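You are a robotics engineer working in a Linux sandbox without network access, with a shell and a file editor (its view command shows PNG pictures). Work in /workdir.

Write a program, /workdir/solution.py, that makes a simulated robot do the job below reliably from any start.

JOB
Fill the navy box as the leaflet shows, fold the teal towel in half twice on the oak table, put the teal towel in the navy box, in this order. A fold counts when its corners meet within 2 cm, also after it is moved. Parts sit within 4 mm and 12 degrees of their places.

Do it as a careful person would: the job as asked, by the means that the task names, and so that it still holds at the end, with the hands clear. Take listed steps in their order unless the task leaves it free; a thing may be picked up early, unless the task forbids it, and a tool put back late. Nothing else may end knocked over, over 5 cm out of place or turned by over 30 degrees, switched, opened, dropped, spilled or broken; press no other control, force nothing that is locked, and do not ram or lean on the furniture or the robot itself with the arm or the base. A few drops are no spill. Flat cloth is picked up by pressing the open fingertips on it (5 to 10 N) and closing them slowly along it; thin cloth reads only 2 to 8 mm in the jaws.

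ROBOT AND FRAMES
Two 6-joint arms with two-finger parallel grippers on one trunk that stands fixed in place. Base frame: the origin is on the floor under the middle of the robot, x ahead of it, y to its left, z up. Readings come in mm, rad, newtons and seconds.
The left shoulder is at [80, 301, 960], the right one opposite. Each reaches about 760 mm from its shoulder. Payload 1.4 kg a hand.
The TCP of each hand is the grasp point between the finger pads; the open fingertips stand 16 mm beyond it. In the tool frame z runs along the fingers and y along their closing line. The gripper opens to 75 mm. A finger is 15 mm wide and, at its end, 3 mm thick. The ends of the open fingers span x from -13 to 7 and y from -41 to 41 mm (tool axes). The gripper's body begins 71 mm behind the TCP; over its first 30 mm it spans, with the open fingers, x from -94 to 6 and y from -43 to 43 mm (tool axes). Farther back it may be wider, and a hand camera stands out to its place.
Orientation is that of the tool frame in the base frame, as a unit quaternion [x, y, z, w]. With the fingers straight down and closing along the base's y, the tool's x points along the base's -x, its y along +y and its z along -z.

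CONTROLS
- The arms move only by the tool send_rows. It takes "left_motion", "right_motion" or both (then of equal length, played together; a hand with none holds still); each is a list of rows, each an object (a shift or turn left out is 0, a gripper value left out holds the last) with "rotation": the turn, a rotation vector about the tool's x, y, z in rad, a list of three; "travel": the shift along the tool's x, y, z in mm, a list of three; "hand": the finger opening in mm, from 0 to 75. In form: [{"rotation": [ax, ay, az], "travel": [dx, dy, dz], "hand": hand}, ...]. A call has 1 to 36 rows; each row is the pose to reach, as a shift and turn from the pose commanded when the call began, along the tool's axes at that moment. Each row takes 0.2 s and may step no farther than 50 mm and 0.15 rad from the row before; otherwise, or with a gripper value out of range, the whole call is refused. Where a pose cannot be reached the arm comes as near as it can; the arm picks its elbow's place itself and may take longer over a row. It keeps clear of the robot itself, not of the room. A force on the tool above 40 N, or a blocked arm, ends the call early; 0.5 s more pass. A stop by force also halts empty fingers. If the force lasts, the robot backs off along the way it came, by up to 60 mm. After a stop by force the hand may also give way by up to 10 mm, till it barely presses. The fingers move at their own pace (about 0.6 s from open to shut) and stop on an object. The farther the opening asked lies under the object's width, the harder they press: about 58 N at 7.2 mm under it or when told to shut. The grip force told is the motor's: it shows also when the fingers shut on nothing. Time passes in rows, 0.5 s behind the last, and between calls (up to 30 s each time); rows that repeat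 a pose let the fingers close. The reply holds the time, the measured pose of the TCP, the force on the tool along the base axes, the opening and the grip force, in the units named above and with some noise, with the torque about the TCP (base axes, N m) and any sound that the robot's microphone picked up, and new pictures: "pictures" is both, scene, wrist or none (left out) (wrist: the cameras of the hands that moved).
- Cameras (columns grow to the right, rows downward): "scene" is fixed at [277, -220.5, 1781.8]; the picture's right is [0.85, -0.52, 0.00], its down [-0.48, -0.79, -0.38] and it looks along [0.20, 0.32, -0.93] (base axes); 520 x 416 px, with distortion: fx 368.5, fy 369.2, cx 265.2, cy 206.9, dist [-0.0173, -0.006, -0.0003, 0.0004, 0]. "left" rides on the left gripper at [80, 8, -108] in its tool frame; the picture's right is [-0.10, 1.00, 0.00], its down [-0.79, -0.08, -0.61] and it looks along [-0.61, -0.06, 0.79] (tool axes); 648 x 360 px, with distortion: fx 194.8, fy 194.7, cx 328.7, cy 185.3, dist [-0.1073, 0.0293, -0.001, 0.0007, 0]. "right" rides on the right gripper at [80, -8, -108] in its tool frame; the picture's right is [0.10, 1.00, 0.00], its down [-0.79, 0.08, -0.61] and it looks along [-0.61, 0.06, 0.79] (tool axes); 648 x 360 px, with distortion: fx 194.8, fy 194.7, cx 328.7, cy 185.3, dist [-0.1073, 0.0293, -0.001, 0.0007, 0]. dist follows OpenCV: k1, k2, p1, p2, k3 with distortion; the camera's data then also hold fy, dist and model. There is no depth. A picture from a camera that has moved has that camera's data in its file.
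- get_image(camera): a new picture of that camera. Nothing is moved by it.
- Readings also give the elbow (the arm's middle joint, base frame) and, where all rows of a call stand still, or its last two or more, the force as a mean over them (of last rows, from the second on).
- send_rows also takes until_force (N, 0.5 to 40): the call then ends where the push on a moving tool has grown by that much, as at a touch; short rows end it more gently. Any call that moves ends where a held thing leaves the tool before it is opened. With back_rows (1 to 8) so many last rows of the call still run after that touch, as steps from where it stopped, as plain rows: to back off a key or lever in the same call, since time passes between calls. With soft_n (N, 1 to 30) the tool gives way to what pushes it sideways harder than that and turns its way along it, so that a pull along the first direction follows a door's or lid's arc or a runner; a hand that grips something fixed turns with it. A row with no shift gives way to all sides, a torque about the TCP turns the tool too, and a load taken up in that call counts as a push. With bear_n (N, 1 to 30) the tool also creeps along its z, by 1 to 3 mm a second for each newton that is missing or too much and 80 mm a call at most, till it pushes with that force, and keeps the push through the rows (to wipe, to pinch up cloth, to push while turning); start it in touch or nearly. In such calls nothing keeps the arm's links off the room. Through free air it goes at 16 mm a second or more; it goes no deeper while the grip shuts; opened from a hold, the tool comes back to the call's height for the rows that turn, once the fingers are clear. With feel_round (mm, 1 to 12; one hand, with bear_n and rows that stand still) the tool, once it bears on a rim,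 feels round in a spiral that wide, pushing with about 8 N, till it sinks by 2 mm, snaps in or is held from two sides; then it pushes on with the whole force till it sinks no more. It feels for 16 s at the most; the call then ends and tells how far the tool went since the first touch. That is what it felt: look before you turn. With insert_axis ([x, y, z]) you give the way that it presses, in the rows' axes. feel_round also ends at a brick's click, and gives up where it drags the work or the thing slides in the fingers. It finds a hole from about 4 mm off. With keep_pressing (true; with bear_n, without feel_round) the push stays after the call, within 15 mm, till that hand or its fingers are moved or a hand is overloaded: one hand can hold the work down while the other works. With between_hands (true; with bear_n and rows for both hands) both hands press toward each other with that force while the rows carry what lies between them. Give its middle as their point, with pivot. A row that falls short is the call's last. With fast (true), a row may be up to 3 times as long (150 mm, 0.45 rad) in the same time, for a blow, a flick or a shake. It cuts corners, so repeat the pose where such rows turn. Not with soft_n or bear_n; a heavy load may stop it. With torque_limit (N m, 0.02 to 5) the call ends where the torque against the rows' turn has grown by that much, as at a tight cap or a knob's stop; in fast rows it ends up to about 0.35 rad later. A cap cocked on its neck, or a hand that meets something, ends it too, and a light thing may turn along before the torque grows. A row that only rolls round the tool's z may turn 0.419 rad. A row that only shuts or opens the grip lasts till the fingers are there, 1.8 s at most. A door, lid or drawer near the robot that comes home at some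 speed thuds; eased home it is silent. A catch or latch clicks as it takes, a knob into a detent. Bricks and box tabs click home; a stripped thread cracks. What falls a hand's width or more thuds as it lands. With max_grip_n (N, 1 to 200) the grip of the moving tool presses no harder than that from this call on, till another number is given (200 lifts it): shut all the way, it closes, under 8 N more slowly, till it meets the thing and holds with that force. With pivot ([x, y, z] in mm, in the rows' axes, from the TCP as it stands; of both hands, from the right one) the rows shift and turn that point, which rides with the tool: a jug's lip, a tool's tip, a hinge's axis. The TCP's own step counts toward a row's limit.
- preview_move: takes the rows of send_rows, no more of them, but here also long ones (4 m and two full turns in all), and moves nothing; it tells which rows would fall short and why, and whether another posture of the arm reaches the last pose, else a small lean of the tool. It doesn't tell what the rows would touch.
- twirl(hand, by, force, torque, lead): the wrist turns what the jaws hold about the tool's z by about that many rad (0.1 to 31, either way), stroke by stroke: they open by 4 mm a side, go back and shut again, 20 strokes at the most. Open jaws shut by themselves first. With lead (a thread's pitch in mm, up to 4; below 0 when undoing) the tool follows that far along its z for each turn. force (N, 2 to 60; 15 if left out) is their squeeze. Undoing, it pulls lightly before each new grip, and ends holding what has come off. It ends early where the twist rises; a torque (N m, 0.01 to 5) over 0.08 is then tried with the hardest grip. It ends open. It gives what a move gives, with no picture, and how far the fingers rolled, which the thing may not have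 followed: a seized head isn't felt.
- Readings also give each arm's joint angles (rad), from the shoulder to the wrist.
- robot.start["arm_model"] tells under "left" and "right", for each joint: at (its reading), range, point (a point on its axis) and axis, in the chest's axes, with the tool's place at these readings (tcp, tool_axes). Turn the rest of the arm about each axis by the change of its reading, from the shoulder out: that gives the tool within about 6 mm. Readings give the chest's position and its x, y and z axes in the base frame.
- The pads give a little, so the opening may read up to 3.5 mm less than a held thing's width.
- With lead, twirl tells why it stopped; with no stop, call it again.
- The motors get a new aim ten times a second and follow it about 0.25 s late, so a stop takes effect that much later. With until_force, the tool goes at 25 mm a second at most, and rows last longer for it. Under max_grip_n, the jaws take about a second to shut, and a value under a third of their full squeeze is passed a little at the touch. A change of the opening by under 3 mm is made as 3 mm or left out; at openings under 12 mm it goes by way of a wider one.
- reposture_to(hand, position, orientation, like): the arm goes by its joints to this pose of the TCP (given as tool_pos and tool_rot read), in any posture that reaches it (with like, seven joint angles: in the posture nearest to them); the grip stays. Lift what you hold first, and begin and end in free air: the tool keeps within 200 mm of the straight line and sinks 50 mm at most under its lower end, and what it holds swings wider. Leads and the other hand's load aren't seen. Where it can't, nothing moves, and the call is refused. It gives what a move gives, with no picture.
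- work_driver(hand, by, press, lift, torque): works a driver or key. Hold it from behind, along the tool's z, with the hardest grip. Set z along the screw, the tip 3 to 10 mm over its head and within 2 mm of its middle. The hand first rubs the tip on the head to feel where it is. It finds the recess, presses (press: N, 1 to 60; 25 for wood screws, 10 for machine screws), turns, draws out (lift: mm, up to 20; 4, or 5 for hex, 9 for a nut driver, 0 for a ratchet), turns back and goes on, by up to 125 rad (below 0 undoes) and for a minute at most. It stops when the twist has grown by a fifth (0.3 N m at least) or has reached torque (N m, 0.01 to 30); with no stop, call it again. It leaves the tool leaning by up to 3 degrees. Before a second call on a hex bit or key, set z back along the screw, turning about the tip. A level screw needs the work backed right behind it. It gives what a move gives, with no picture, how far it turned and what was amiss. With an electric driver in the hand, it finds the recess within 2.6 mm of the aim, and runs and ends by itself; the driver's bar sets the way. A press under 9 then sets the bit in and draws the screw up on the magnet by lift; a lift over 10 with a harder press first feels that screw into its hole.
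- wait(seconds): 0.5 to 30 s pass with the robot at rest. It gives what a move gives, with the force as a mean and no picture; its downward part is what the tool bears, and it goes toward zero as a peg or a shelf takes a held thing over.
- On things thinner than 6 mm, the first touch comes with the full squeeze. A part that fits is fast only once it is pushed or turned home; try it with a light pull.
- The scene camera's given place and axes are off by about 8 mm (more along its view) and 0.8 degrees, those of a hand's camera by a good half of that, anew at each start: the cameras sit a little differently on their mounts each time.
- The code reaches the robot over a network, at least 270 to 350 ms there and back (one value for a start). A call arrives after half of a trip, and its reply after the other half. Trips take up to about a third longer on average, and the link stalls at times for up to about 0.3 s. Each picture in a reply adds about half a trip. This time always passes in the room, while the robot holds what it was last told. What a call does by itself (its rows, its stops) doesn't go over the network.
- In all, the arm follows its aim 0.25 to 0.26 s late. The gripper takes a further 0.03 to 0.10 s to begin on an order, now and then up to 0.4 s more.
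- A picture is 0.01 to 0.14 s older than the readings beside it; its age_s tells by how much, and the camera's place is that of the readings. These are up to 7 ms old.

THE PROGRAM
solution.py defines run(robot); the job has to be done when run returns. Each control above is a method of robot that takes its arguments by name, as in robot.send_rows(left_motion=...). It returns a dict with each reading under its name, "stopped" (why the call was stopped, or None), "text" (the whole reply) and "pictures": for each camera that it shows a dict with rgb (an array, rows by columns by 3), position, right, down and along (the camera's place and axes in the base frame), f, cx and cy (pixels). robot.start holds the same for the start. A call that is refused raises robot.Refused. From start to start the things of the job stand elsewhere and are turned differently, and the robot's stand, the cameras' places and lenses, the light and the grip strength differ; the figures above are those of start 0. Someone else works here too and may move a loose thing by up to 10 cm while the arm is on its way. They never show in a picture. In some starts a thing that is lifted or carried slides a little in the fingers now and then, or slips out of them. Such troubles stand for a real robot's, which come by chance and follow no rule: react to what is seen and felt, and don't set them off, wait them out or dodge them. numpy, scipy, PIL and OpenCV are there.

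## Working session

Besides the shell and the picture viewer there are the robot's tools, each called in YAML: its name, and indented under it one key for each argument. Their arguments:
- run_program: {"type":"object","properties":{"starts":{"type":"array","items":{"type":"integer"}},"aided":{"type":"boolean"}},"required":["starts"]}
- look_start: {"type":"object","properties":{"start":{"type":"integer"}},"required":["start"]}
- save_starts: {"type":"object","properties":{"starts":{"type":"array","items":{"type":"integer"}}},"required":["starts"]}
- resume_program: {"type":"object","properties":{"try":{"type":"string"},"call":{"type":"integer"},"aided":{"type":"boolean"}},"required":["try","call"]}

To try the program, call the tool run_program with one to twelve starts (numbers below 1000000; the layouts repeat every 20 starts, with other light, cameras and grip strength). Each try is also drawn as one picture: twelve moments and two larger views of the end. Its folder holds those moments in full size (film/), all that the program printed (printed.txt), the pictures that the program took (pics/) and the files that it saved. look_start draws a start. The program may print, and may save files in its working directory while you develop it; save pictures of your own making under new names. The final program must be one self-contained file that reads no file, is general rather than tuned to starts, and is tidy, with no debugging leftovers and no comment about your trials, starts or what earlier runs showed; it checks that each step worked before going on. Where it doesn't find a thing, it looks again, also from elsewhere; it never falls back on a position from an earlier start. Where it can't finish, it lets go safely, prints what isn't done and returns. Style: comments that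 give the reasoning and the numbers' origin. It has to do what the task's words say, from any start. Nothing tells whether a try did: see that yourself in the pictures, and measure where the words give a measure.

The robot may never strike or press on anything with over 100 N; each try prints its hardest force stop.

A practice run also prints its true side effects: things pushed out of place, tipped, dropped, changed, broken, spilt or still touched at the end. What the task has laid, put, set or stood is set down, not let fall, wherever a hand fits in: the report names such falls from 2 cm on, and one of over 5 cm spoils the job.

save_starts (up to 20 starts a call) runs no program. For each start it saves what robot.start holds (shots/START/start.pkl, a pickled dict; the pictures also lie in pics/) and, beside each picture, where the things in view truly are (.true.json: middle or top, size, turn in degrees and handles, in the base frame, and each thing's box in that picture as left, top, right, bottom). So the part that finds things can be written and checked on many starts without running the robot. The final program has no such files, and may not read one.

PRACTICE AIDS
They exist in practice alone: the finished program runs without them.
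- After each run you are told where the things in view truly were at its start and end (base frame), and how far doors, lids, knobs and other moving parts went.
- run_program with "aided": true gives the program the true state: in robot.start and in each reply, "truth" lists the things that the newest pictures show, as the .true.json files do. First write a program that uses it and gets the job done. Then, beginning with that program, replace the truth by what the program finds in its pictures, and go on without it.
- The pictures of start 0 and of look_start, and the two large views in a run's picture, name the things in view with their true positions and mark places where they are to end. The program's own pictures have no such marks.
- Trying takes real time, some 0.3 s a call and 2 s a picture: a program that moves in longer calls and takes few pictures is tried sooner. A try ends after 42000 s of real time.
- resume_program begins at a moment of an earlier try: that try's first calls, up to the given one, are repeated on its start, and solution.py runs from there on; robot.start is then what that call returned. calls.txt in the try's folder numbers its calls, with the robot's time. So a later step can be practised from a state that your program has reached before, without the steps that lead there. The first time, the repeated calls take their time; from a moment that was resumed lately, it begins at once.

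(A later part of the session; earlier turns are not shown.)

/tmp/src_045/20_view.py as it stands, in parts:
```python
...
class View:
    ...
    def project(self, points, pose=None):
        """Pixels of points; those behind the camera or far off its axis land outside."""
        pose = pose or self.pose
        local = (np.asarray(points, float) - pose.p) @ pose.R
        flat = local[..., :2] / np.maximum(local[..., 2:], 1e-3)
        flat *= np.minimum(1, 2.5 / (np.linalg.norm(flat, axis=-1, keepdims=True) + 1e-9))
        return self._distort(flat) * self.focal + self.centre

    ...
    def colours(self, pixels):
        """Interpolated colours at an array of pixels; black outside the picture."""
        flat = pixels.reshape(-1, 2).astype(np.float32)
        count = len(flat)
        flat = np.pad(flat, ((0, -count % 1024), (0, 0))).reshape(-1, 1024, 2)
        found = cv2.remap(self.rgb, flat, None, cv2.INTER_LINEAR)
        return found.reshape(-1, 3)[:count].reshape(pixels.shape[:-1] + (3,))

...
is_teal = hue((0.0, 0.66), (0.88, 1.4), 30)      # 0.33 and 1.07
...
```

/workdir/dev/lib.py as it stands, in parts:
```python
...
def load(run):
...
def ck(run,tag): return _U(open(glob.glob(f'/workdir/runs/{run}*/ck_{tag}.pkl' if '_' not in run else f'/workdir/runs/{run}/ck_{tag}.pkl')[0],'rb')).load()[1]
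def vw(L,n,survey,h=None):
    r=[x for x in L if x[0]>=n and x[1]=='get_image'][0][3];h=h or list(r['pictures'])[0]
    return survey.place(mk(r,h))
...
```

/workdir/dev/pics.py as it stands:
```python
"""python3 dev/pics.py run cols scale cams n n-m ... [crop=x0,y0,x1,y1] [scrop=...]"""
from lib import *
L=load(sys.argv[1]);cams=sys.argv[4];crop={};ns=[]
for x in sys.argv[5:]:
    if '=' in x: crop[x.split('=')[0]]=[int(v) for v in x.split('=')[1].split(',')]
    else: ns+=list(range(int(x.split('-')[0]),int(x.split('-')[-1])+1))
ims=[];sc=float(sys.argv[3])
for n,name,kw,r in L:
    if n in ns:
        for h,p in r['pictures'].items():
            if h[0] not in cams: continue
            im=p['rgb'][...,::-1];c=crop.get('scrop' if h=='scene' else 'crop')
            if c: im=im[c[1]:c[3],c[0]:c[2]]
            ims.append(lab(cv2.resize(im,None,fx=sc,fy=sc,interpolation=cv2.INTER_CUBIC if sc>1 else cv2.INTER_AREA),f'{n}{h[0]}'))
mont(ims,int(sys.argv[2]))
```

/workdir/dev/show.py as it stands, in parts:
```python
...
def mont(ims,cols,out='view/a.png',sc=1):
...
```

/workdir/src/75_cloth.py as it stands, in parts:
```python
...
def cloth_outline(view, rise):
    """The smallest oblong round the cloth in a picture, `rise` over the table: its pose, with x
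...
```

run_program:
  starts: [0,1,2,3,4,6,8,11,13,19]
  aided: true

```text
start 0: the program ran to its end; ended at 673 s after 354 calls; force stops 0; side effects: none; picture: runs/058_start0/film.png
truly, at the start (base frame, mm): white gift ball middle [735.0, 385.0, 761.0], turned 12.0 degrees; yellow gift ball middle [394.0, 487.0, 761.0], turned -163.0 degrees; pink gift ball middle [489.0, 522.0, 761.0], turned -95.0 degrees; orange golf tee middle [384.0, 335.0, 781.0], turned -91.0 degrees; orange golf tee middle [419.0, 336.0, 781.0], turned -91.0 degrees; orange golf tee middle [455.0, 335.0, 781.0], turned -91.0 degrees; orange golf tee middle [491.0, 335.0, 781.0], turned -91.0 degrees; silver pitch repairer middle [539.0, 333.0, 782.0], turned -91.0 degrees; red ball marker middle [589.0, 333.0, 766.0], turned -91.0 degrees; teal towel middle [502.0, 53.0, 743.0], its own corners [[360.0, 252.0, 743.0], [357.0, -129.0, 743.0], [635.0, -141.0, 743.0], [638.0, 240.0, 745.0]], 100% lying open; oak table top [690.0, 50.0, 740.0], turned -90.0 degrees; navy box top [611.0, -285.0, 746.0], turned -90.0 degrees; wooden stock block middle [491.0, 372.0, 751.0], turned -91.0 degrees; navy box middle [550.0, -285.0, 757.0], turned -90.0 degrees
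truly, at the end (base frame, mm): white gift ball middle [477.0, -210.0, 777.0], turned -132.0 degrees; yellow gift ball middle [477.0, -285.0, 777.0], turned 24.0 degrees; pink gift ball middle [477.0, -360.0, 777.0], turned 86.0 degrees; orange golf tee middle [419.0, -276.0, 781.0], turned -142.0 degrees; orange golf tee middle [417.0, -244.0, 781.0], turned -122.0 degrees; orange golf tee middle [418.0, -212.0, 781.0], turned -115.0 degrees; orange golf tee middle [419.0, -181.0, 781.0], turned -103.0 degrees; silver pitch repairer middle [418.0, -317.0, 782.0], turned -91.0 degrees; red ball marker middle [417.0, -373.0, 766.0], turned -90.0 degrees; teal towel middle [607.0, -285.0, 758.0], its own corners [[532.0, -200.0, 754.0], [523.0, -208.0, 763.0], [522.0, -219.0, 766.0], [534.0, -203.0, 749.0]], 28% lying open; oak table top [690.0, 50.0, 740.0], turned -90.0 degrees; navy box top [611.0, -285.0, 746.0], turned -90.0 degrees; wooden stock block middle [491.0, 374.0, 751.0], turned -90.0 degrees; navy box middle [550.0, -285.0, 757.0], turned -90.0 degrees
Done.

start 1: the program ran to its end; ended at 742 s after 389 calls; force stops 0; side effects: none; picture: runs/058_start1/film.png
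truly, at the start (base frame, mm): white gift ball middle [305.0, 432.0, 761.0], turned 110.0 degrees; yellow gift ball middle [629.0, 479.0, 761.0], turned 8.0 degrees; pink gift ball middle [480.0, 465.0, 773.0], turned -180.0 degrees; orange golf tee middle [369.0, 395.0, 781.0], turned -90.0 degrees; orange golf tee middle [404.0, 396.0, 781.0], turned -90.0 degrees; orange golf tee middle [440.0, 396.0, 781.0], turned -90.0 degrees; orange golf tee middle [476.0, 396.0, 781.0], turned -90.0 degrees; silver pitch repairer middle [524.0, 395.0, 782.0], turned -90.0 degrees; red ball marker middle [574.0, 395.0, 766.0], turned -90.0 degrees; teal towel middle [525.0, 139.0, 743.0], its own corners [[379.0, 335.0, 743.0], [383.0, -45.0, 743.0], [662.0, -53.0, 743.0], [658.0, 328.0, 745.0]], 100% lying open; oak table top [640.0, 100.0, 740.0], turned -90.0 degrees; navy box top [561.0, -235.0, 746.0], turned -90.0 degrees; navy box middle [500.0, -235.0, 757.0], turned -90.0 degrees; wooden stock block middle [475.0, 432.0, 751.0], turned -90.0 degrees
truly, at the end (base frame, mm): white gift ball middle [427.0, -160.0, 777.0], turned -88.0 degrees; yellow gift ball middle [427.0, -235.0, 777.0], turned -142.0 degrees; pink gift ball middle [427.0, -310.0, 777.0], turned 103.0 degrees; orange golf tee middle [367.0, -225.0, 781.0], turned -109.0 degrees; orange golf tee middle [369.0, -193.0, 781.0], turned -112.0 degrees; orange golf tee middle [367.0, -163.0, 781.0], turned -115.0 degrees; orange golf tee middle [367.0, -131.0, 781.0], turned -100.0 degrees; silver pitch repairer middle [367.0, -268.0, 782.0], turned -90.0 degrees; red ball marker middle [367.0, -321.0, 766.0], turned -90.0 degrees; teal towel middle [570.0, -228.0, 758.0], its own corners [[501.0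, -126.0, 754.0], [507.0, -145.0, 765.0], [504.0, -156.0, 768.0], [504.0, -129.0, 749.0]], 27% lying open; oak table top [640.0, 100.0, 740.0], turned -90.0 degrees; navy box top [561.0, -235.0, 746.0], turned -90.0 degrees; wooden stock block middle [469.0, 438.0, 751.0], turned -90.0 degrees; navy box middle [500.0, -235.0, 757.0], turned -90.0 degrees
Done.

start 2: the program ran to its end; ended at 724 s after 370 calls; force stops 0; side effects: none; picture: runs/058_start2/film.png
truly, at the start (base frame, mm): white gift ball middle [267.0, 434.0, 761.0], turned -61.0 degrees; yellow gift ball middle [591.0, 507.0, 761.0], turned -176.0 degrees; pink gift ball middle [339.0, 548.0, 761.0], turned 150.0 degrees; orange golf tee middle [350.0, 321.0, 781.0], turned -92.0 degrees; orange golf tee middle [386.0, 322.0, 781.0], turned -92.0 degrees; orange golf tee middle [422.0, 320.0, 781.0], turned -92.0 degrees; orange golf tee middle [458.0, 319.0, 781.0], turned -92.0 degrees; silver pitch repairer middle [506.0, 317.0, 782.0], turned -92.0 degrees; red ball marker middle [556.0, 315.0, 766.0], turned -92.0 degrees; teal towel middle [381.0, 89.0, 743.0], its own corners [[245.0, 292.0, 743.0], [230.0, -88.0, 743.0], [508.0, -109.0, 743.0], [523.0, 271.0, 745.0]], 100% lying open; oak table top [540.0, 50.0, 740.0], turned -90.0 degrees; navy box top [461.0, -285.0, 746.0], turned -90.0 degrees; navy box middle [400.0, -285.0, 757.0], turned -90.0 degrees; wooden stock block middle [458.0, 356.0, 751.0], turned -92.0 degrees
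truly, at the end (base frame, mm): white gift ball middle [327.0, -210.0, 777.0], turned 144.0 degrees; yellow gift ball middle [327.0, -285.0, 777.0], turned 20.0 degrees; pink gift ball middle [327.0, -360.0, 777.0], turned -44.0 degrees; orange golf tee middle [268.0, -275.0, 781.0], turned -83.0 degrees; orange golf tee middle [267.0, -244.0, 781.0], turned -131.0 degrees; orange golf tee middle [268.0, -213.0, 781.0], turned -117.0 degrees; orange golf tee middle [269.0, -181.0, 781.0], turned -111.0 degrees; silver pitch repairer middle [270.0, -318.0, 782.0], turned -90.0 degrees; red ball marker middle [267.0, -373.0, 766.0], turned -90.0 degrees; teal towel middle [458.0, -285.0, 758.0], its own corners [[391.0, -187.0, 754.0], [392.0, -194.0, 769.0], [378.0, -215.0, 767.0], [392.0, -196.0, 749.0]], 28% lying open; oak table top [540.0, 50.0, 740.0], turned -90.0 degrees; navy box top [461.0, -285.0, 746.0], turned -90.0 degrees; navy box middle [400.0, -285.0, 757.0], turned -90.0 degrees; wooden stock block middle [459.0, 360.0, 751.0], turned -92.0 degrees
Done.

start 3: the program ran to its end; ended at 696 s after 373 calls; force stops 0; side effects: none; picture: runs/058_start3/film.png
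truly, at the start (base frame, mm): white gift ball middle [634.0, 341.0, 761.0], turned -126.0 degrees; yellow gift ball middle [635.0, 433.0, 761.0], turned 81.0 degrees; pink gift ball middle [538.0, 486.0, 761.0], turned 173.0 degrees; orange golf tee middle [349.0, 337.0, 781.0], turned -92.0 degrees; orange golf tee middle [384.0, 337.0, 781.0], turned -92.0 degrees; orange golf tee middle [420.0, 335.0, 781.0], turned -92.0 degrees; orange golf tee middle [456.0, 334.0, 781.0], turned -92.0 degrees; silver pitch repairer middle [504.0, 331.0, 782.0], turned -92.0 degrees; red ball marker middle [554.0, 329.0, 766.0], turned -92.0 degrees; teal towel middle [476.0, 81.0, 743.0], its own corners [[322.0, 271.0, 743.0], [342.0, -109.0, 743.0], [620.0, -105.0, 743.0], [601.0, 275.0, 745.0]], 100% lying open; oak table top [640.0, 50.0, 740.0], turned -90.0 degrees; navy box top [561.0, -285.0, 746.0], turned -90.0 degrees; wooden stock block middle [457.0, 370.0, 751.0], turned -92.0 degrees; navy box middle [500.0, -285.0, 757.0], turned -90.0 degrees
truly, at the end (base frame, mm): white gift ball middle [427.0, -210.0, 777.0], turned 100.0 degrees; yellow gift ball middle [427.0, -285.0, 777.0], turned -71.0 degrees; pink gift ball middle [427.0, -360.0, 777.0], turned -4.0 degrees; orange golf tee middle [369.0, -276.0, 781.0], turned -130.0 degrees; orange golf tee middle [369.0, -243.0, 781.0], turned -120.0 degrees; orange golf tee middle [369.0, -213.0, 781.0], turned -111.0 degrees; orange golf tee middle [369.0, -181.0, 781.0], turned -105.0 degrees; silver pitch repairer middle [368.0, -317.0, 782.0], turned -90.0 degrees; red ball marker middle [367.0, -373.0, 766.0], turned -90.0 degrees; teal towel middle [559.0, -285.0, 759.0], its own corners [[488.0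, -185.0, 754.0], [487.0, -207.0, 765.0], [488.0, -215.0, 768.0], [494.0, -190.0, 749.0]], 27% lying open; oak table top [640.0, 50.0, 740.0], turned -90.0 degrees; navy box top [561.0, -285.0, 746.0], turned -90.0 degrees; wooden stock block middle [460.0, 373.0, 751.0], turned -92.0 degrees; navy box middle [500.0, -285.0, 757.0], turned -90.0 degrees
Done.

start 4: the program ran to its end; ended at 720 s after 376 calls; force stops 0; side effects: none; picture: runs/058_start4/film.png
truly, at the start (base frame, mm): white gift ball middle [363.0, 558.0, 761.0], turned 81.0 degrees; yellow gift ball middle [232.0, 397.0, 761.0], turned -93.0 degrees; pink gift ball middle [465.0, 548.0, 761.0], turned 68.0 degrees; orange golf tee middle [297.0, 391.0, 781.0], turned -98.0 degrees; orange golf tee middle [332.0, 387.0, 781.0], turned -98.0 degrees; orange golf tee middle [368.0, 383.0, 781.0], turned -98.0 degrees; orange golf tee middle [403.0, 378.0, 781.0], turned -98.0 degrees; silver pitch repairer middle [451.0, 370.0, 782.0], turned -98.0 degrees; red ball marker middle [500.0, 364.0, 766.0], turned -98.0 degrees; teal towel middle [363.0, 115.0, 743.0], its own corners [[207.0, 303.0, 743.0], [231.0, -76.0, 743.0], [510.0, -69.0, 743.0], [485.0, 311.0, 745.0]], 100% lying open; oak table top [540.0, 100.0, 740.0], turned -90.0 degrees; navy box top [461.0, -235.0, 746.0], turned -90.0 degrees; wooden stock block middle [407.0, 414.0, 751.0], turned -98.0 degrees; navy box middle [400.0, -235.0, 757.0], turned -90.0 degrees; leaflet middle [702.0, 101.0, 873.0], turned -86.0 degrees
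truly, at the end (base frame, mm): white gift ball middle [327.0, -160.0, 777.0], turned -127.0 degrees; yellow gift ball middle [327.0, -235.0, 777.0], turned 129.0 degrees; pink gift ball middle [327.0, -310.0, 777.0], turned -102.0 degrees; orange golf tee middle [267.0, -225.0, 781.0], turned -75.0 degrees; orange golf tee middle [267.0, -194.0, 781.0], turned -126.0 degrees; orange golf tee middle [268.0, -164.0, 781.0], turned -116.0 degrees; orange golf tee middle [269.0, -131.0, 781.0], turned -105.0 degrees; silver pitch repairer middle [268.0, -268.0, 782.0], turned -90.0 degrees; red ball marker middle [268.0, -321.0, 766.0], turned -90.0 degrees; teal towel middle [467.0, -233.0, 758.0], its own corners [[398.0, -132.0, 754.0], [400.0, -150.0, 767.0], [394.0, -165.0, 767.0], [401.0, -134.0, 749.0]], 28% lying open; oak table top [540.0, 100.0, 740.0], turned -90.0 degrees; navy box top [461.0, -235.0, 746.0], turned -90.0 degrees; wooden stock block middle [409.0, 415.0, 751.0], turned -97.0 degrees; navy box middle [400.0, -235.0, 757.0], turned -90.0 degrees
Done.

start 6: the program ran to its end; ended at 833 s after 414 calls; force stops 0; side effects: none; picture: runs/058_start6/film.png
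truly, at the start (base frame, mm): white gift ball middle [732.0, 383.0, 761.0], turned -121.0 degrees; yellow gift ball middle [488.0, 523.0, 761.0], turned -53.0 degrees; pink gift ball middle [414.0, 453.0, 761.0], turned 97.0 degrees; orange golf tee middle [369.0, 295.0, 781.0], turned -90.0 degrees; orange golf tee middle [404.0, 296.0, 781.0], turned -90.0 degrees; orange golf tee middle [440.0, 296.0, 781.0], turned -90.0 degrees; orange golf tee middle [476.0, 296.0, 781.0], turned -90.0 degrees; silver pitch repairer middle [524.0, 295.0, 782.0], turned -90.0 degrees; red ball marker middle [574.0, 295.0, 766.0], turned -90.0 degrees; teal towel middle [514.0, 6.0, 743.0], its own corners [[382.0, 212.0, 743.0], [360.0, -168.0, 743.0], [637.0, -194.0, 743.0], [659.0, 185.0, 745.0]], 100% lying open; oak table top [640.0, 0.0, 740.0], turned -90.0 degrees; navy box top [561.0, -335.0, 746.0], turned -90.0 degrees; wooden stock block middle [475.0, 332.0, 751.0], turned -90.0 degrees; navy box middle [500.0, -335.0, 757.0], turned -90.0 degrees
truly, at the end (base frame, mm): white gift ball middle [427.0, -260.0, 777.0], turned 110.0 degrees; yellow gift ball middle [427.0, -335.0, 777.0], turned 150.0 degrees; pink gift ball middle [427.0, -410.0, 777.0], turned -83.0 degrees; orange golf tee middle [369.0, -326.0, 781.0], turned -136.0 degrees; orange golf tee middle [369.0, -295.0, 781.0], turned -127.0 degrees; orange golf tee middle [369.0, -263.0, 781.0], turned -105.0 degrees; orange golf tee middle [368.0, -233.0, 781.0], turned -107.0 degrees; silver pitch repairer middle [367.0, -368.0, 782.0], turned -90.0 degrees; red ball marker middle [367.0, -422.0, 766.0], turned -90.0 degrees; teal towel middle [559.0, -336.0, 759.0], its own corners [[489.0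, -247.0, 754.0], [474.0, -256.0, 761.0], [478.0, -265.0, 764.0], [495.0, -249.0, 749.0]], 28% lying open; oak table top [640.0, 0.0, 740.0], turned -90.0 degrees; navy box top [561.0, -335.0, 746.0], turned -90.0 degrees; navy box middle [500.0, -335.0, 757.0], turned -90.0 degrees; wooden stock block middle [474.0, 333.0, 751.0], turned -89.0 degrees
Not done: fold the towel twice and lay it in the box (the towel could not be handled)

start 8: the program ran to its end; ended at 703 s after 355 calls; force stops 0; side effects: none; picture: runs/058_start8/film.png
truly, at the start (base frame, mm): white gift ball middle [649.0, 503.0, 761.0], turned -113.0 degrees; yellow gift ball middle [612.0, 366.0, 761.0], turned -71.0 degrees; pink gift ball middle [415.0, 590.0, 761.0], turned 15.0 degrees; orange golf tee middle [315.0, 342.0, 781.0], turned -90.0 degrees; orange golf tee middle [350.0, 342.0, 781.0], turned -90.0 degrees; orange golf tee middle [386.0, 342.0, 781.0], turned -90.0 degrees; orange golf tee middle [422.0, 342.0, 781.0], turned -90.0 degrees; silver pitch repairer middle [470.0, 341.0, 782.0], turned -90.0 degrees; red ball marker middle [520.0, 341.0, 766.0], turned -90.0 degrees; teal towel middle [506.0, 89.0, 743.0], its own corners [[352.0, 279.0, 743.0], [372.0, -101.0, 743.0], [651.0, -96.0, 743.0], [630.0, 284.0, 745.0]], 100% lying open; oak table top [590.0, 50.0, 740.0], turned -90.0 degrees; navy box top [511.0, -285.0, 746.0], turned -90.0 degrees; wooden stock block middle [421.0, 379.0, 751.0], turned -90.0 degrees; navy box middle [450.0, -285.0, 757.0], turned -90.0 degrees
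truly, at the end (base frame, mm): white gift ball middle [377.0, -210.0, 777.0], turned 108.0 degrees; yellow gift ball middle [377.0, -285.0, 777.0], turned 146.0 degrees; pink gift ball middle [377.0, -360.0, 777.0], turned -173.0 degrees; orange golf tee middle [319.0, -274.0, 781.0], turned -129.0 degrees; orange golf tee middle [319.0, -243.0, 781.0], turned -118.0 degrees; orange golf tee middle [318.0, -214.0, 781.0], turned -104.0 degrees; orange golf tee middle [318.0, -182.0, 781.0], turned -99.0 degrees; silver pitch repairer middle [318.0, -317.0, 782.0], turned -90.0 degrees; red ball marker middle [317.0, -372.0, 766.0], turned -90.0 degrees; teal towel middle [511.0, -287.0, 758.0], its own corners [[445.0, -194.0, 754.0], [441.0, -198.0, 765.0], [438.0, -209.0, 767.0], [449.0, -194.0, 749.0]], 27% lying open; oak table top [590.0, 50.0, 740.0], turned -90.0 degrees; navy box top [511.0, -285.0, 746.0], turned -90.0 degrees; wooden stock block middle [425.0, 381.0, 751.0], turned -91.0 degrees; navy box middle [450.0, -285.0, 757.0], turned -90.0 degrees
Done.

start 11: the program ran to its end; ended at 719 s after 413 calls; force stops 0; side effects: none; picture: runs/058_start11/film.png
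truly, at the start (base frame, mm): white gift ball middle [678.0, 444.0, 761.0], turned 19.0 degrees; yellow gift ball middle [605.0, 315.0, 761.0], turned 119.0 degrees; pink gift ball middle [340.0, 525.0, 761.0], turned 150.0 degrees; orange golf tee middle [319.0, 345.0, 781.0], turned -90.0 degrees; orange golf tee middle [354.0, 346.0, 781.0], turned -90.0 degrees; orange golf tee middle [390.0, 346.0, 781.0], turned -90.0 degrees; orange golf tee middle [426.0, 346.0, 781.0], turned -90.0 degrees; silver pitch repairer middle [474.0, 345.0, 782.0], turned -90.0 degrees; red ball marker middle [524.0, 345.0, 766.0], turned -90.0 degrees; teal towel middle [451.0, 53.0, 743.0], its own corners [[308.0, 251.0, 743.0], [307.0, -129.0, 743.0], [585.0, -140.0, 743.0], [586.0, 240.0, 745.0]], 100% lying open; oak table top [590.0, 50.0, 740.0], turned -90.0 degrees; navy box top [511.0, -285.0, 746.0], turned -90.0 degrees; wooden stock block middle [425.0, 382.0, 751.0], turned -90.0 degrees; navy box middle [450.0, -285.0, 757.0], turned -90.0 degrees
truly, at the end (base frame, mm): white gift ball middle [377.0, -210.0, 777.0], turned 132.0 degrees; yellow gift ball middle [377.0, -285.0, 777.0], turned -22.0 degrees; pink gift ball middle [377.0, -360.0, 777.0], turned -40.0 degrees; orange golf tee middle [317.0, -274.0, 781.0], turned -126.0 degrees; orange golf tee middle [317.0, -243.0, 781.0], turned -116.0 degrees; orange golf tee middle [317.0, -212.0, 781.0], turned -106.0 degrees; orange golf tee middle [319.0, -181.0, 781.0], turned -97.0 degrees; silver pitch repairer middle [317.0, -317.0, 782.0], turned -90.0 degrees; red ball marker middle [317.0, -373.0, 766.0], turned -90.0 degrees; teal towel middle [451.0, 53.0, 743.0], its own corners [[308.0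, 251.0, 743.0], [307.0, -130.0, 743.0], [585.0, -140.0, 743.0], [586.0, 240.0, 745.0]], 100% lying open; oak table top [590.0, 50.0, 740.0], turned -90.0 degrees; navy box top [511.0, -285.0, 746.0], turned -90.0 degrees; wooden stock block middle [424.0, 384.0, 751.0], turned -90.0 degrees; navy box middle [450.0, -285.0, 757.0], turned -90.0 degrees
Not done: fold the towel twice and lay it in the box (the towel could not be handled)

start 13: the program ran to its end; ended at 658 s after 335 calls; force stops 0; side effects: none; picture: runs/058_start13/film.png
truly, at the start (base frame, mm): white gift ball middle [630.0, 428.0, 761.0], turned -135.0 degrees; yellow gift ball middle [341.0, 489.0, 761.0], turned 105.0 degrees; pink gift ball middle [379.0, 405.0, 773.0], turned -93.0 degrees; orange golf tee middle [344.0, 337.0, 781.0], turned -93.0 degrees; orange golf tee middle [379.0, 336.0, 781.0], turned -93.0 degrees; orange golf tee middle [415.0, 334.0, 781.0], turned -93.0 degrees; orange golf tee middle [451.0, 332.0, 781.0], turned -93.0 degrees; silver pitch repairer middle [499.0, 329.0, 782.0], turned -93.0 degrees; red ball marker middle [549.0, 326.0, 766.0], turned -93.0 degrees; teal towel middle [563.0, 71.0, 743.0], its own corners [[404.0, 256.0, 743.0], [435.0, -123.0, 743.0], [713.0, -110.0, 743.0], [682.0, 269.0, 745.0]], 100% lying open; oak table top [640.0, 50.0, 740.0], turned -90.0 degrees; navy box top [561.0, -285.0, 746.0], turned -90.0 degrees; navy box middle [500.0, -285.0, 757.0], turned -90.0 degrees; wooden stock block middle [452.0, 369.0, 751.0], turned -93.0 degrees
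truly, at the end (base frame, mm): white gift ball middle [427.0, -210.0, 777.0], turned -133.0 degrees; yellow gift ball middle [427.0, -285.0, 777.0], turned 64.0 degrees; pink gift ball middle [427.0, -360.0, 777.0], turned -164.0 degrees; orange golf tee middle [369.0, -274.0, 781.0], turned -151.0 degrees; orange golf tee middle [368.0, -244.0, 781.0], turned -142.0 degrees; orange golf tee middle [369.0, -212.0, 781.0], turned -135.0 degrees; orange golf tee middle [368.0, -183.0, 781.0], turned -128.0 degrees; silver pitch repairer middle [368.0, -318.0, 782.0], turned -91.0 degrees; red ball marker middle [367.0, -373.0, 766.0], turned -91.0 degrees; teal towel middle [568.0, -289.0, 758.0], its own corners [[505.0, -192.0, 755.0], [506.0, -197.0, 769.0], [500.0, -211.0, 768.0], [508.0, -193.0, 749.0]], 27% lying open; oak table top [640.0, 50.0, 740.0], turned -90.0 degrees; navy box top [561.0, -285.0, 746.0], turned -90.0 degrees; wooden stock block middle [450.0, 368.0, 751.0], turned -94.0 degrees; navy box middle [500.0, -285.0, 757.0], turned -90.0 degrees
Done.

start 19: the program ran to its end; ended at 679 s after 358 calls; force stops 0; side effects: none; picture: runs/058_start19/film.png
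truly, at the start (base frame, mm): white gift ball middle [636.0, 490.0, 761.0], turned 135.0 degrees; yellow gift ball middle [420.0, 573.0, 761.0], turned -119.0 degrees; pink gift ball middle [538.0, 363.0, 761.0], turned -115.0 degrees; orange golf tee middle [230.0, 382.0, 781.0], turned -87.0 degrees; orange golf tee middle [265.0, 385.0, 781.0], turned -87.0 degrees; orange golf tee middle [301.0, 387.0, 781.0], turned -87.0 degrees; orange golf tee middle [337.0, 388.0, 781.0], turned -87.0 degrees; silver pitch repairer middle [385.0, 390.0, 782.0], turned -87.0 degrees; red ball marker middle [435.0, 392.0, 766.0], turned -87.0 degrees; teal towel middle [389.0, 139.0, 743.0], its own corners [[238.0, 331.0, 743.0], [253.0, -49.0, 743.0], [531.0, -48.0, 743.0], [516.0, 332.0, 745.0]], 100% lying open; oak table top [540.0, 100.0, 740.0], turned -90.0 degrees; navy box top [461.0, -235.0, 746.0], turned -90.0 degrees; wooden stock block middle [334.0, 425.0, 751.0], turned -87.0 degrees; navy box middle [400.0, -235.0, 757.0], turned -90.0 degrees
truly, at the end (base frame, mm): white gift ball middle [327.0, -160.0, 777.0], turned -71.0 degrees; yellow gift ball middle [327.0, -235.0, 777.0], turned 50.0 degrees; pink gift ball middle [327.0, -310.0, 777.0], turned 67.0 degrees; orange golf tee middle [268.0, -225.0, 781.0], turned -99.0 degrees; orange golf tee middle [268.0, -193.0, 781.0], turned -124.0 degrees; orange golf tee middle [269.0, -163.0, 781.0], turned -103.0 degrees; orange golf tee middle [267.0, -133.0, 781.0], turned -103.0 degrees; silver pitch repairer middle [267.0, -267.0, 782.0], turned -90.0 degrees; red ball marker middle [267.0, -322.0, 766.0], turned -90.0 degrees; teal towel middle [464.0, -235.0, 759.0], its own corners [[402.0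, -137.0, 754.0], [394.0, -154.0, 767.0], [388.0, -164.0, 768.0], [398.0, -139.0, 749.0]], 27% lying open; oak table top [540.0, 100.0, 740.0], turned -90.0 degrees; navy box top [461.0, -235.0, 746.0], turned -90.0 degrees; wooden stock block middle [338.0, 428.0, 751.0], turned -87.0 degrees; navy box middle [400.0, -235.0, 757.0], turned -90.0 degrees
Done.
```

```bash
cd /workdir
for d in runs/058*; do echo $d;grep -h "take [lr] [24]\|NOTE\|  ! " $d/out.txt | grep -v "towel \[2[89]"| sed 's/  */ /g;s/NOTE//;s/\.\([] ]\)/\1/g' | cut -c1-130|head -14; done; grep "take [lr] 1" runs/058_start11/out.txt | head -4
```

```text
runs/058_start0
[298 563]  towel [150 384] L[2 7] R[-5 10] gap141
[306 582] take l 2 inset [59 61] tip [64 46] op 7.8 F 6.0 0.40/0.0
[313 598]  towel [147 192] 2nd[3,8] 3rd[-6,1] top[-5,-9] z[3,16,19] ** 19
[321 616] take r 4 inset [70 40] tip [79 44] op 8.1 F 6.0 0.45/0.0
[330 639]  towel [158 205] 2nd[-2,3] 3rd[-11,-5] top[-12,-16] z[5,14,17] ** 21 bay[ 0 -3]
runs/058_start1
[56 116] ! stopped in row 7 (left hand): the held thing left the tool; the commanded pose is now the measured one []
[274 512] ! stopped in row 9 (left hand): the held thing left the tool; the commanded pose is now the measured one []
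[333 620]  towel [150 383] L[1 7] R[-6 13] gap123
[340 637] take l 2 inset [58 57] tip [66 37] op 10.1 F 6.0 0.20/0.0
[347 652]  towel [142 182] 2nd[-1,11] 3rd[2,4] top[6,-3] z[3,18,22] ** 16
[355 681] take r 4 inset [71 43] tip [74 37] op 9.0 F 8.0 0.40/0.0
[364 704]  towel [148 202] 2nd[-3,3] 3rd[3,-16] top[0,-27] z[5,16,19] ** 30 bay[13 9]
runs/058_start11
[280 526]  towel [238 368] 
[293 546]  towel [238 368] 
[306 564]  towel [238 368] 
[319 584]  towel [238 368] 
[332 603]  towel [238 368] 
[345 622]  towel [232 372] 
[358 641]  towel [237 367] 
[371 660]  towel [237 367] 
[384 679]  towel [238 368] 
[390 686]  fold the towel twice and lay it in the box the towel could not be handled
runs/058_start13
[279 546]  towel [150 379] L[-1 10] R[-8 13] gap167
[286 562] take l 2 inset [58 58] tip [63 36] op 10.5 F 8.0 0.20/0.0
[293 578]  towel [142 187] 2nd[-1,9] 3rd[2,6] top[3,-9] z[4,22,20] ** 18
[301 596] take r 4 inset [68 37] tip [68 40] op 8.4 F 9.0 0.30/0.0
[310 620]  towel [148 198] 2nd[-3,1] 3rd[-2,-4] top[-8,-18] z[6,20,19] ** 20 bay[10 -5]
runs/058_start19
[294 548]  towel [151 383] L[4 7] R[-4 13] gap76
[301 564] take l 2 inset [57 58] tip [64 40] op 6.0 F 7.0 0.20/0.0
[301 564]  put_down [6.0]
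[306 574]  towel [152 374] L[3 8] R[-4 12] gap70
[311 594] take l 2 inset [58 58] tip [62 54] op 7.7 F 4.0 0.20/0.0
[318 609]  towel [148 192] 2nd[4,7] 3rd[-4,-5] top[-4,-11] z[2,18,21] ** 20
[325 625] take r 4 inset [70 42] tip [69 39] op 8.6 F 9.0 0.20/0.0
[334 646]  towel [152 202] 2nd[4,2] 3rd[-4,-15] top[-10,-25] z[5,18,19] ** 30 bay[ 7 -2]
runs/058_start2
[301 579]  towel [151 384] L[2 9] R[ 4 13] gap116
[309 603] take l 2 inset [56 57] tip [63 36] op 7.8 F 8.0 0.20/0.0
[316 619]  towel [151 184] 2nd[2,8] 3rd[2,0] top[0,-5] z[2,20,24] ** 13
[324 637] take r 4 inset [70 43] tip [74 36] op 3.8 F 8.0 0.20/0.0
[324 637]  put_down [3.8]
[329 648]  towel [142 188] 2nd[3,8] 3rd[2,-1] top[-5,-17] z[2,22,18] ** 26
[338 668] take r 4 inset [66 39] tip [73 38] op 6.7 F 8.0 0.20/0.0
[347 690]  towel [158 212] 2nd[-1,9] 3rd[0,2] top[-14,-19] z[5,20,18] ** 31 bay[-3 -3]
runs/058_start3
[298 562]  towel [148 382] L[-6 9] R[-6 11] gap150
[305 580] take l 2 inset [57 58] tip [64 42] op 9.8 F 7.0 0.20/0.0
[312 595]  towel [142 188] 2nd[-6,8] 3rd[-8,0] top[-5,-11] z[4,17,19] ** 19
[320 614] take r 4 inset [67 39] tip [73 37] op 8.6 F 6.0 0.25/0.0
[329 636]  towel [158 202] 2nd[-6,5] 3rd[-7,-17] top[-6,-25] z[5,16,19] ** 30 bay[1 2]
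[345 659] ! stopped in row 3 (left hand): the held thing left the tool; the commanded pose is now the measured one []
runs/058_start4
[83 166] ! None ["left hand out of reach, approached as far as the arm can: row 14 (row 14: the arm would meet the robot's body; s
[85 168] ! None ["left hand out of reach, approached as far as the arm can: row 1 (row 1: the arm would meet the robot's body; sho
[87 169] ! None ["left hand out of reach, approached as far as the arm can: row 1 (row 1: the arm would meet the robot's body; sho
[88 170] ! None ["left hand out of reach, approached as far as the arm can: row 1 (row 1: the arm would meet the robot's body; sho
[92 176] ! None ["left hand out of reach, approached as far as the arm can: row 1 (row 1: the arm would meet the robot's body; sho
[94 177] ! None ["left hand out of reach, approached as far as the arm can: row 1 (row 1: the arm would meet the robot's body; sho
[307 573]  towel [150 388] L[3 6] R[-1 11] gap99
[314 595] take l 2 inset [57 59] tip [64 40] op 7.0 F 8.0 0.20/0.0
[321 611]  towel [147 189] 2nd[1,7] 3rd[-1,1] top[-1,-7] z[4,18,21] ** 14
[328 636] take r 4 inset [72 41] tip [74 33] op 7.4 F 8.0 0.20/0.0
[349 679]  towel [154 203] 2nd[-3,2] 3rd[-1,-16] top[-7,-31] z[5,18,18] ** 33 bay[12 7]
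runs/058_start6
[286 544]  towel [146 383] L[-4 7] R[-7 11] gap171
[294 563] take l 2 inset [57 60] tip [65 43] op 6.6 F 7.0 0.25/0.0
[294 563]  put_down [6.6]
[299 574]  towel [144 373] L[-4 8] R[-5 10] gap165
[306 591] take l 2 inset [60 57] tip [65 44] op 6.1 F 8.0 0.30/0.0
[306 591]  put_down [6.1]
[311 602]  towel [147 374] L[-4 7] R[-4 10] gap154
[318 619] take l 2 inset [58 57] tip [63 41] op 6.2 F 7.0 0.35/0.0
[318 619]  put_down [6.2]
[323 630]  towel [145 375] L[-4 8] R[-10 10] gap147
[330 648] take l 2 inset [59 56] tip [62 43] op 6.1 F 5.0 0.40/0.0
[330 648]  put_down [6.1]
[335 658]  towel [146 375] L[-4 7] R[-11 10] gap141
[341 676] take l 2 inset [60 57] tip [62 45] op 5.4 F 5.0 0.45/0.0
runs/058_start8
[300 591]  towel [148 388] L[-2 8] R[-6 12] gap124
[307 608] take l 2 inset [57 57] tip [64 37] op 6.8 F 8.0 0.20/0.0
[314 625]  towel [148 188] 2nd[-2,9] 3rd[-6,5] top[-3,-2] z[4,16,20] ** 11
[321 642] take r 4 inset [68 43] tip [68 38] op 15.1 F 10.0 0.20/0.0
[330 665]  towel [152 197] 2nd[-4,0] 3rd[-8,-4] top[-11,-15] z[5,16,18] ** 19 bay[ 1 -5]
```

```bash
cd /workdir && python3 dev/pics.py 058_start11 3 1 sl 278-286 && sed -n 1,52p src/25_things.py; sed -n 1,62p src/20_view.py
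```

```text
# ---------------------------------------------------------------- the things of the job

# Sizes are the things' own, measured on them; where each one stands is always found anew.
TABLE_Z = 740.0
BALL_R = 21.35  # a golf ball is 42.7 mm across
CUP_R = 18.0    # the round seats for the balls, in the insert and in the block
BALL_SEATED = math.sqrt(BALL_R ** 2 - CUP_R ** 2)  # a seated ball's middle over the rim

TOWEL_SIZE = np.array([280.0, 380.0])
LAYER = 6.0  # the towel's thickness

# The box's frame: origin on the table under its middle, x from the insert to the empty bay.
BOX_SIZE = np.array([330.0, 250.0, 32.0])
BOX_WALL = 4.1
BOX_FLOOR = 6.0
INSERT_TOP = 26.0
INSERT_END = -39.2
BAY_MIDDLE = np.array([61.0, 0.0, BOX_FLOOR])
# The leaflet: white on the left, yellow in the middle, pink on the right. Its steps are the
# balls, the tees, the pitch repairer (prongs down) and the ball marker.
BALL_CUPS = {"pink": np.array([-73.4, -75.0, INSERT_TOP]),
             "yellow": np.array([-73.4, 0.0, INSERT_TOP]),
             "white": np.array([-73.4, 75.0, INSERT_TOP])}
TEE_HOLES = [np.array([-132.3, y, INSERT_TOP]) for y in (102.9, 71.9, 40.9, 9.9)]
REPAIRER_SLOT = np.array([-132.3, -32.0, INSERT_TOP])
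MARKER_SLOT = np.array([-132.3, -87.0, INSERT_TOP])
INSERT_OUTLINE = Outline.joined(
    [Outline.ring(cup, CUP_R, 20) for cup in BALL_CUPS.values()]
    + [Outline.ring(hole, 2.45, 8) for hole in TEE_HOLES]
    + [Outline.oblong(REPAIRER_SLOT, 4.3, 22.5, 4), Outline.oblong(MARKER_SLOT, 4.3, 40.5, 4),
       Outline.line((INSERT_END, -110, INSERT_TOP), (INSERT_END, 110, INSERT_TOP), 20, (-1, 0, 0))])


def box_edges(eye):
    """The box's outline and contrast as seen from `eye` (box frame). A wall shows its foot
    against the table when the eye is outside it, and hides the insert's edge from there."""
    outer, inner = [], [INSERT_OUTLINE]
    for out in np.array([(1.0, 0, 0), (-1, 0, 0), (0, 1, 0), (0, -1, 0)]):
        half = abs(out @ BOX_SIZE) / 2
        run = np.cross(UP, out) * (BOX_SIZE / 2 - 8)
        middle = out * half + UP * (0 if eye @ out > half else BOX_SIZE[2])
        outer.append(Outline.line(middle - run, middle + run, 14, out))
        middle = out * (half - BOX_WALL) + UP * (BOX_SIZE[2] if eye @ out > half - BOX_WALL else INSERT_TOP)
        if out[0] < 0:
            inner.append(Outline.line(middle - run, middle + run, 14, -out))
        elif out[1]:
            inner.append(Outline.line(middle + [-152, 0, 0], middle + [INSERT_END - 5, 0, 0], 8, -out))
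    return assorted((Outline.joined(inner), hole_in_insert), (Outline.joined(outer), rim_of_box))




# ---------------------------------------------------------------- pictures

class View:
    """One picture with its lens; `pose` is the best estimate of where it was taken from."""

    def __init__(self, name, picture):
        self.name = name
        self.rgb = cv2.GaussianBlur(picture["rgb"].astype(np.float32), (0, 0), 0.6)
        axes = np.array([picture["right"], picture["down"], picture["along"]], float).T
        self.told = Pose(picture["position"], Rotation.from_matrix(axes).as_matrix())
        self.pose = self.told
        self.focal = np.array([picture["f"], picture.get("fy", picture["f"])], float)
        self.centre = np.array([picture["cx"], picture["cy"]], float)
        self.lens = np.array(picture.get("dist", np.zeros(5)), float)
        self.size = np.array(self.rgb.shape[1::-1])
        # For a hand's camera: the tool's estimated pose, the arm's joints and the opening.
        self.tool = self.joints = self.opening = None

    def _distort(self, n):
        k1, k2, p1, p2, k3 = self.lens
        x, y = n[..., 0], n[..., 1]
        r = x * x + y * y
        gain = 1 + r * (k1 + r * (k2 + r * k3))
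        return np.stack([x * gain + 2 * p1 * x * y + p2 * (r + 2 * x * x),
                         y * gain + 2 * p2 * x * y + p1 * (r + 2 * y * y)], -1)

    def project(self, points, pose=None):
        """Pixels of points; those behind the camera or far off its axis land outside."""
        pose = pose or self.pose
        local = (np.asarray(points, float) - pose.p) @ pose.R
        flat = local[..., :2] / np.maximum(local[..., 2:], 1e-3)
        flat *= np.minimum(1, 2.5 / (np.linalg.norm(flat, axis=-1, keepdims=True) + 1e-9))
        return self._distort(flat) * self.focal + self.centre

    def rays(self, pixels):
        seen = (np.asarray(pixels, float) - self.centre) / self.focal
        flat = seen.copy()
        for _ in range(25):
            flat += 0.6 * (seen - self._distort(flat))
        rays = np.concatenate([flat, np.ones(flat.shape[:-1] + (1,))], -1) @ self.pose.R.T
        return rays / np.linalg.norm(rays, axis=-1, keepdims=True)

    def on_level(self, pixels, z):
        """Where the pixels' rays meet the level plane at height z."""
        rays = self.rays(pixels)
        return self.pose.p + rays * (z - self.pose.p[2]) / np.minimum(rays[..., 2:], -1e-3)

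    def inside(self, pixels, border=2):
        return ((pixels >= border) & (pixels <= self.size - 1 - border)).all(-1)

    def behind_hand(self, points):
        """Which points the camera's own gripper hides, judged where their rays pass its front."""
        if self.tool is None:
            return np.zeros(points.shape[:-1], bool)
        eye, local = self.tool.inv() @ self.pose.p, self.tool.inv() @ points
        share = (eye[0] - 6) / np.maximum(eye[0] - local[..., 0], 1e-3)
        _, y, z = np.moveaxis(eye + (local - eye) * share[..., None], -1, 0)
        beside = np.abs(y) - self.opening / 2
        finger = (z < 19) & (beside > -3 - (16 - z) * 0.12) & (beside < 6 + (16 - z) * 0.45)
        return (share < 1) & (finger | (z < -45) & (np.abs(y) < 75))
```

View /workdir/view/a.png

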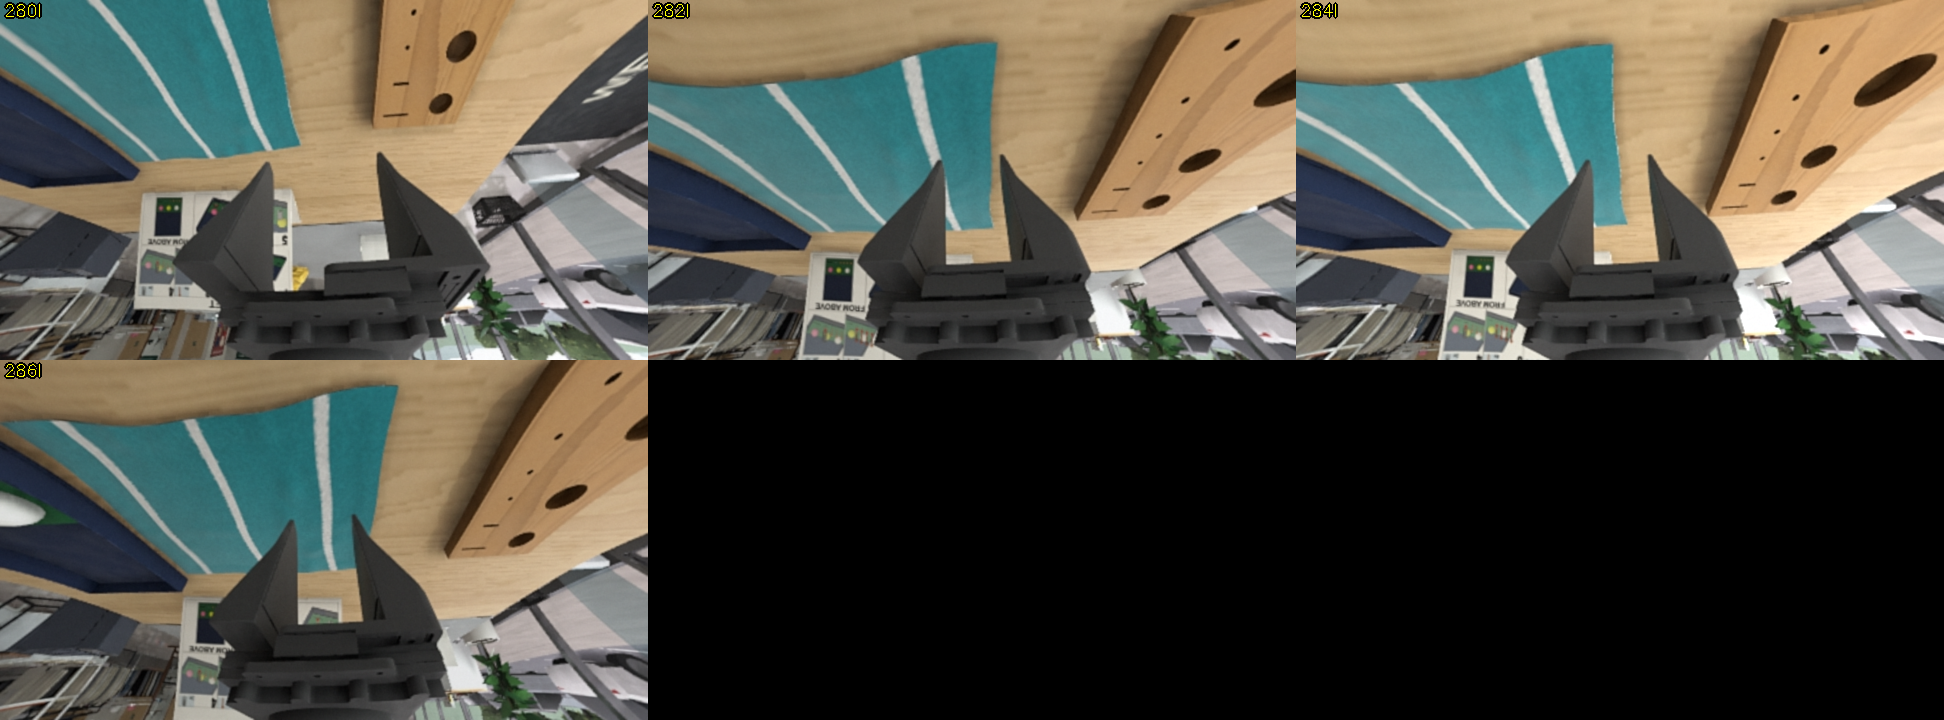

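```bash
cd /workdir && cat > dev/x.py <<'E'
from lib import *
ims=[]
f=ck('058_start11','t0');L=load('058_start11')
for n,name,kw,r in L:
    if 270<n<281 and 'scene' in r['pictures']:
        v=vw(L,n,f.rig.survey);o=cloth_outline(v,12);print(n,o and o[1:])
        im=np.uint8(v.rgb[...,::-1]);ims+=[im,im*is_teal(v.rgb)[...,None]]
        print(v.colours(v.project(f.bench.towel@np.array([[x,y,6] for x in(-100,100) for y in(-160,60)]))))
mont(ims,4)
E
python3 dev/x.py; grep -n -A4 "^def is_\|^def channels" src/20_view.py | grep -v "^--\|^[0-9]*-$" | cut -d- -f2- | cut -c1-150; sed -n 1,114p src/35_find.py
```

```text
275 None
[[ 73.71 127.88 130.94]
 [ 58.01  80.88  81.25]
 [ 57.2   57.11  57.18]
 [ 92.01 134.76 136.99]]
277 (array([283.83, 182.75]), np.float64(0.8010349669071278))
[[ 73.51 127.1  130.57]
 [ 78.95 137.44 141.06]
 [102.44 103.26 101.65]
 [ 85.03 144.14 148.06]]
80:def channels(rgb):
    return rgb[..., 0], rgb[..., 1], rgb[..., 2]
def hue(red, blue, darkest):
102:def is_grey(rgb):
    return rgb.max(-1) - rgb.min(-1) < 0.2 * rgb.max(-1) + 6
# A contrast rates the colours just inside and just outside a supposed edge. It gives the


# ---------------------------------------------------------------- finding things anywhere

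CELL = 5.0
# All that the arms can reach of the table, and a margin, as a map with a point for each cell.
TABLE_MAP = np.stack(np.meshgrid(np.arange(100, 900, CELL), np.arange(-1000, 1000, CELL), [TABLE_Z],
                                 indexing="ij"), -1)[:, :, 0]
STENCIL = grid(240, CELL).reshape(97, 97, 3)


def within(points, middle, size):
    return (np.abs(points[..., :2] - middle) < np.array(size) / 2).all(-1)


def area_against(inside, outside):
    """Weights that give the mean over one area less the mean over another."""
    return inside / inside.sum() - outside / outside.sum()


def best_match(view, height, layers, stencils, angles, enough):
    """Lay a picture flat at a height over the table, split it into layers of colour and slide
    a stencil over each. Gives the pose where they score best, or None below `enough`."""
    maps = layers(view.colours(view.project(TABLE_MAP + UP * height)))
    best = (enough, None)
    for angle in angles:
        score = sum(cv2.filter2D(layer.astype(np.float32), -1, weights.astype(np.float32),
                                 borderType=cv2.BORDER_CONSTANT)
                    for layer, weights in zip(maps, stencils(STENCIL @ about_z(angle))))
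        if score.max() > best[0]:
            best = (score.max(), Pose(TABLE_MAP.reshape(-1, 3)[score.argmax()], about_z(angle)))
    return best[1]


FULL_TURN = np.radians(np.arange(-180, 180, 5))


def find_box(view):
    """A green insert beside a navy bay; the leaflet's pictures of them are far too small."""
    def stencils(at):
        insert = within(at, (-100, 0), (122, 242))
        return (area_against(insert, within(at, (-100, 0), (162, 282)) & ~insert) * 0.6,
                area_against(within(at, (61, 0), (200, 242)), insert) * 0.4)

    return best_match(view, INSERT_TOP, lambda rgb: (is_green(rgb), is_navy(rgb)), stencils, FULL_TURN, 0.55)


def find_block(view):
    """Redder wood than the table, with three dark cups along one side."""
    def layers(rgb):
        wood = is_wood(rgb)
        if not wood.any():
            return wood, wood
        red, blue = rgb[..., 0] + 5, rgb[..., 2] + 5
        warmth = np.log(red / blue) - np.median(np.log(red / blue)[wood])  # the block's is 0.3
        return (np.clip(warmth / 0.25, 0, 1) * ~IS_BALL["yellow"](rgb),
                np.clip(2.2 - red / np.median(red[wood]) / 0.4, 0, 1) * (red > blue))

    def stencils(at):
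        top = within(at, 0, BLOCK_SIZE[:2])
        cups = sum(np.linalg.norm((at - cup)[..., :2], axis=-1) < CUP_R for cup in BLOCK_CUPS) > 0
        return (area_against(top, within(at, 0, BLOCK_SIZE[:2] + 40) & ~top) * 0.6,
                area_against(cups, top & ~cups) * 0.4)

    return best_match(view, BLOCK_TOP, layers, stencils, FULL_TURN, 0.45)


def find_towel(view, size, enough=0.55):
    """A teal oblong of this size, its first side pointing away from the robot."""
    def stencils(at):
        cloth = within(at, 0, size)
        return [area_against(cloth, within(at, 0, size + 40) & ~cloth)]

    return best_match(view, LAYER, lambda rgb: [is_teal(rgb)], stencils,
                      np.radians(np.arange(-44, 45, 2)), enough)


def facing(view, points):
    """For each point, two directions square to its line of sight."""
    sight = points - view.pose.p
    across = np.cross(sight, view.pose.R[:, 1])
    both = np.stack([across, np.cross(sight, across)], -2)
    return both / np.linalg.norm(both, axis=-1, keepdims=True)


def circle(radius, count):
    angles = np.arange(count) * 2 * math.pi / count
    return np.c_[np.cos(angles), np.sin(angles)] * radius


def find_ball(view, colour, near=None, reach=0.0):
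    """The middle of a ball: a disc of its colour and size, with no more of that colour round
    it, that lies on the table or on one of the things. None if there is no such disc."""
    is_ball = IS_BALL[colour]
    spots = TABLE_MAP.reshape(-1, 3) + UP * BALL_R if near is None else near + grid(reach, 3.0)
    spots = spots[is_ball(view.colours(view.project(spots)))]
    if not len(spots):
        return None
    disc, ring = np.vstack([circle(7, 6), circle(16, 14)]), circle(31, 20)
    inner, outer = (view.colours(view.project(spots[:, None] + offsets @ facing(view, spots)))
                    for offsets in (disc, ring))
    ground = (is_wood(outer) | is_teal(outer) | is_green(outer) | is_navy(outer)).mean(1)
    score = is_ball(inner).mean(1) - is_ball(outer).mean(1) + np.minimum(ground - 0.6, 0)
    if score.max() < 0.55:
        return None
    best = spots[score.argmax()]
    middle = spots[(score > score.max() - 0.1) & (np.linalg.norm(spots - best, axis=1) < 20)].mean(0)
    across = facing(view, middle)
    rim = Outline.ring(middle, BALL_R, 32, np.c_[across.T, np.cross(*across)])
    # Its size in the picture tells its distance, so a ball that sits higher comes out right too.
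    fit = fit_edges(view, lambda shift: rim.placed(Pose(shift)).drawn(view), [6, 6, 4], rim_of(is_ball, 25))
    if fit.used.sum() >= 13:
        return middle + fit.values
    return middle if view.name == "scene" else None
```

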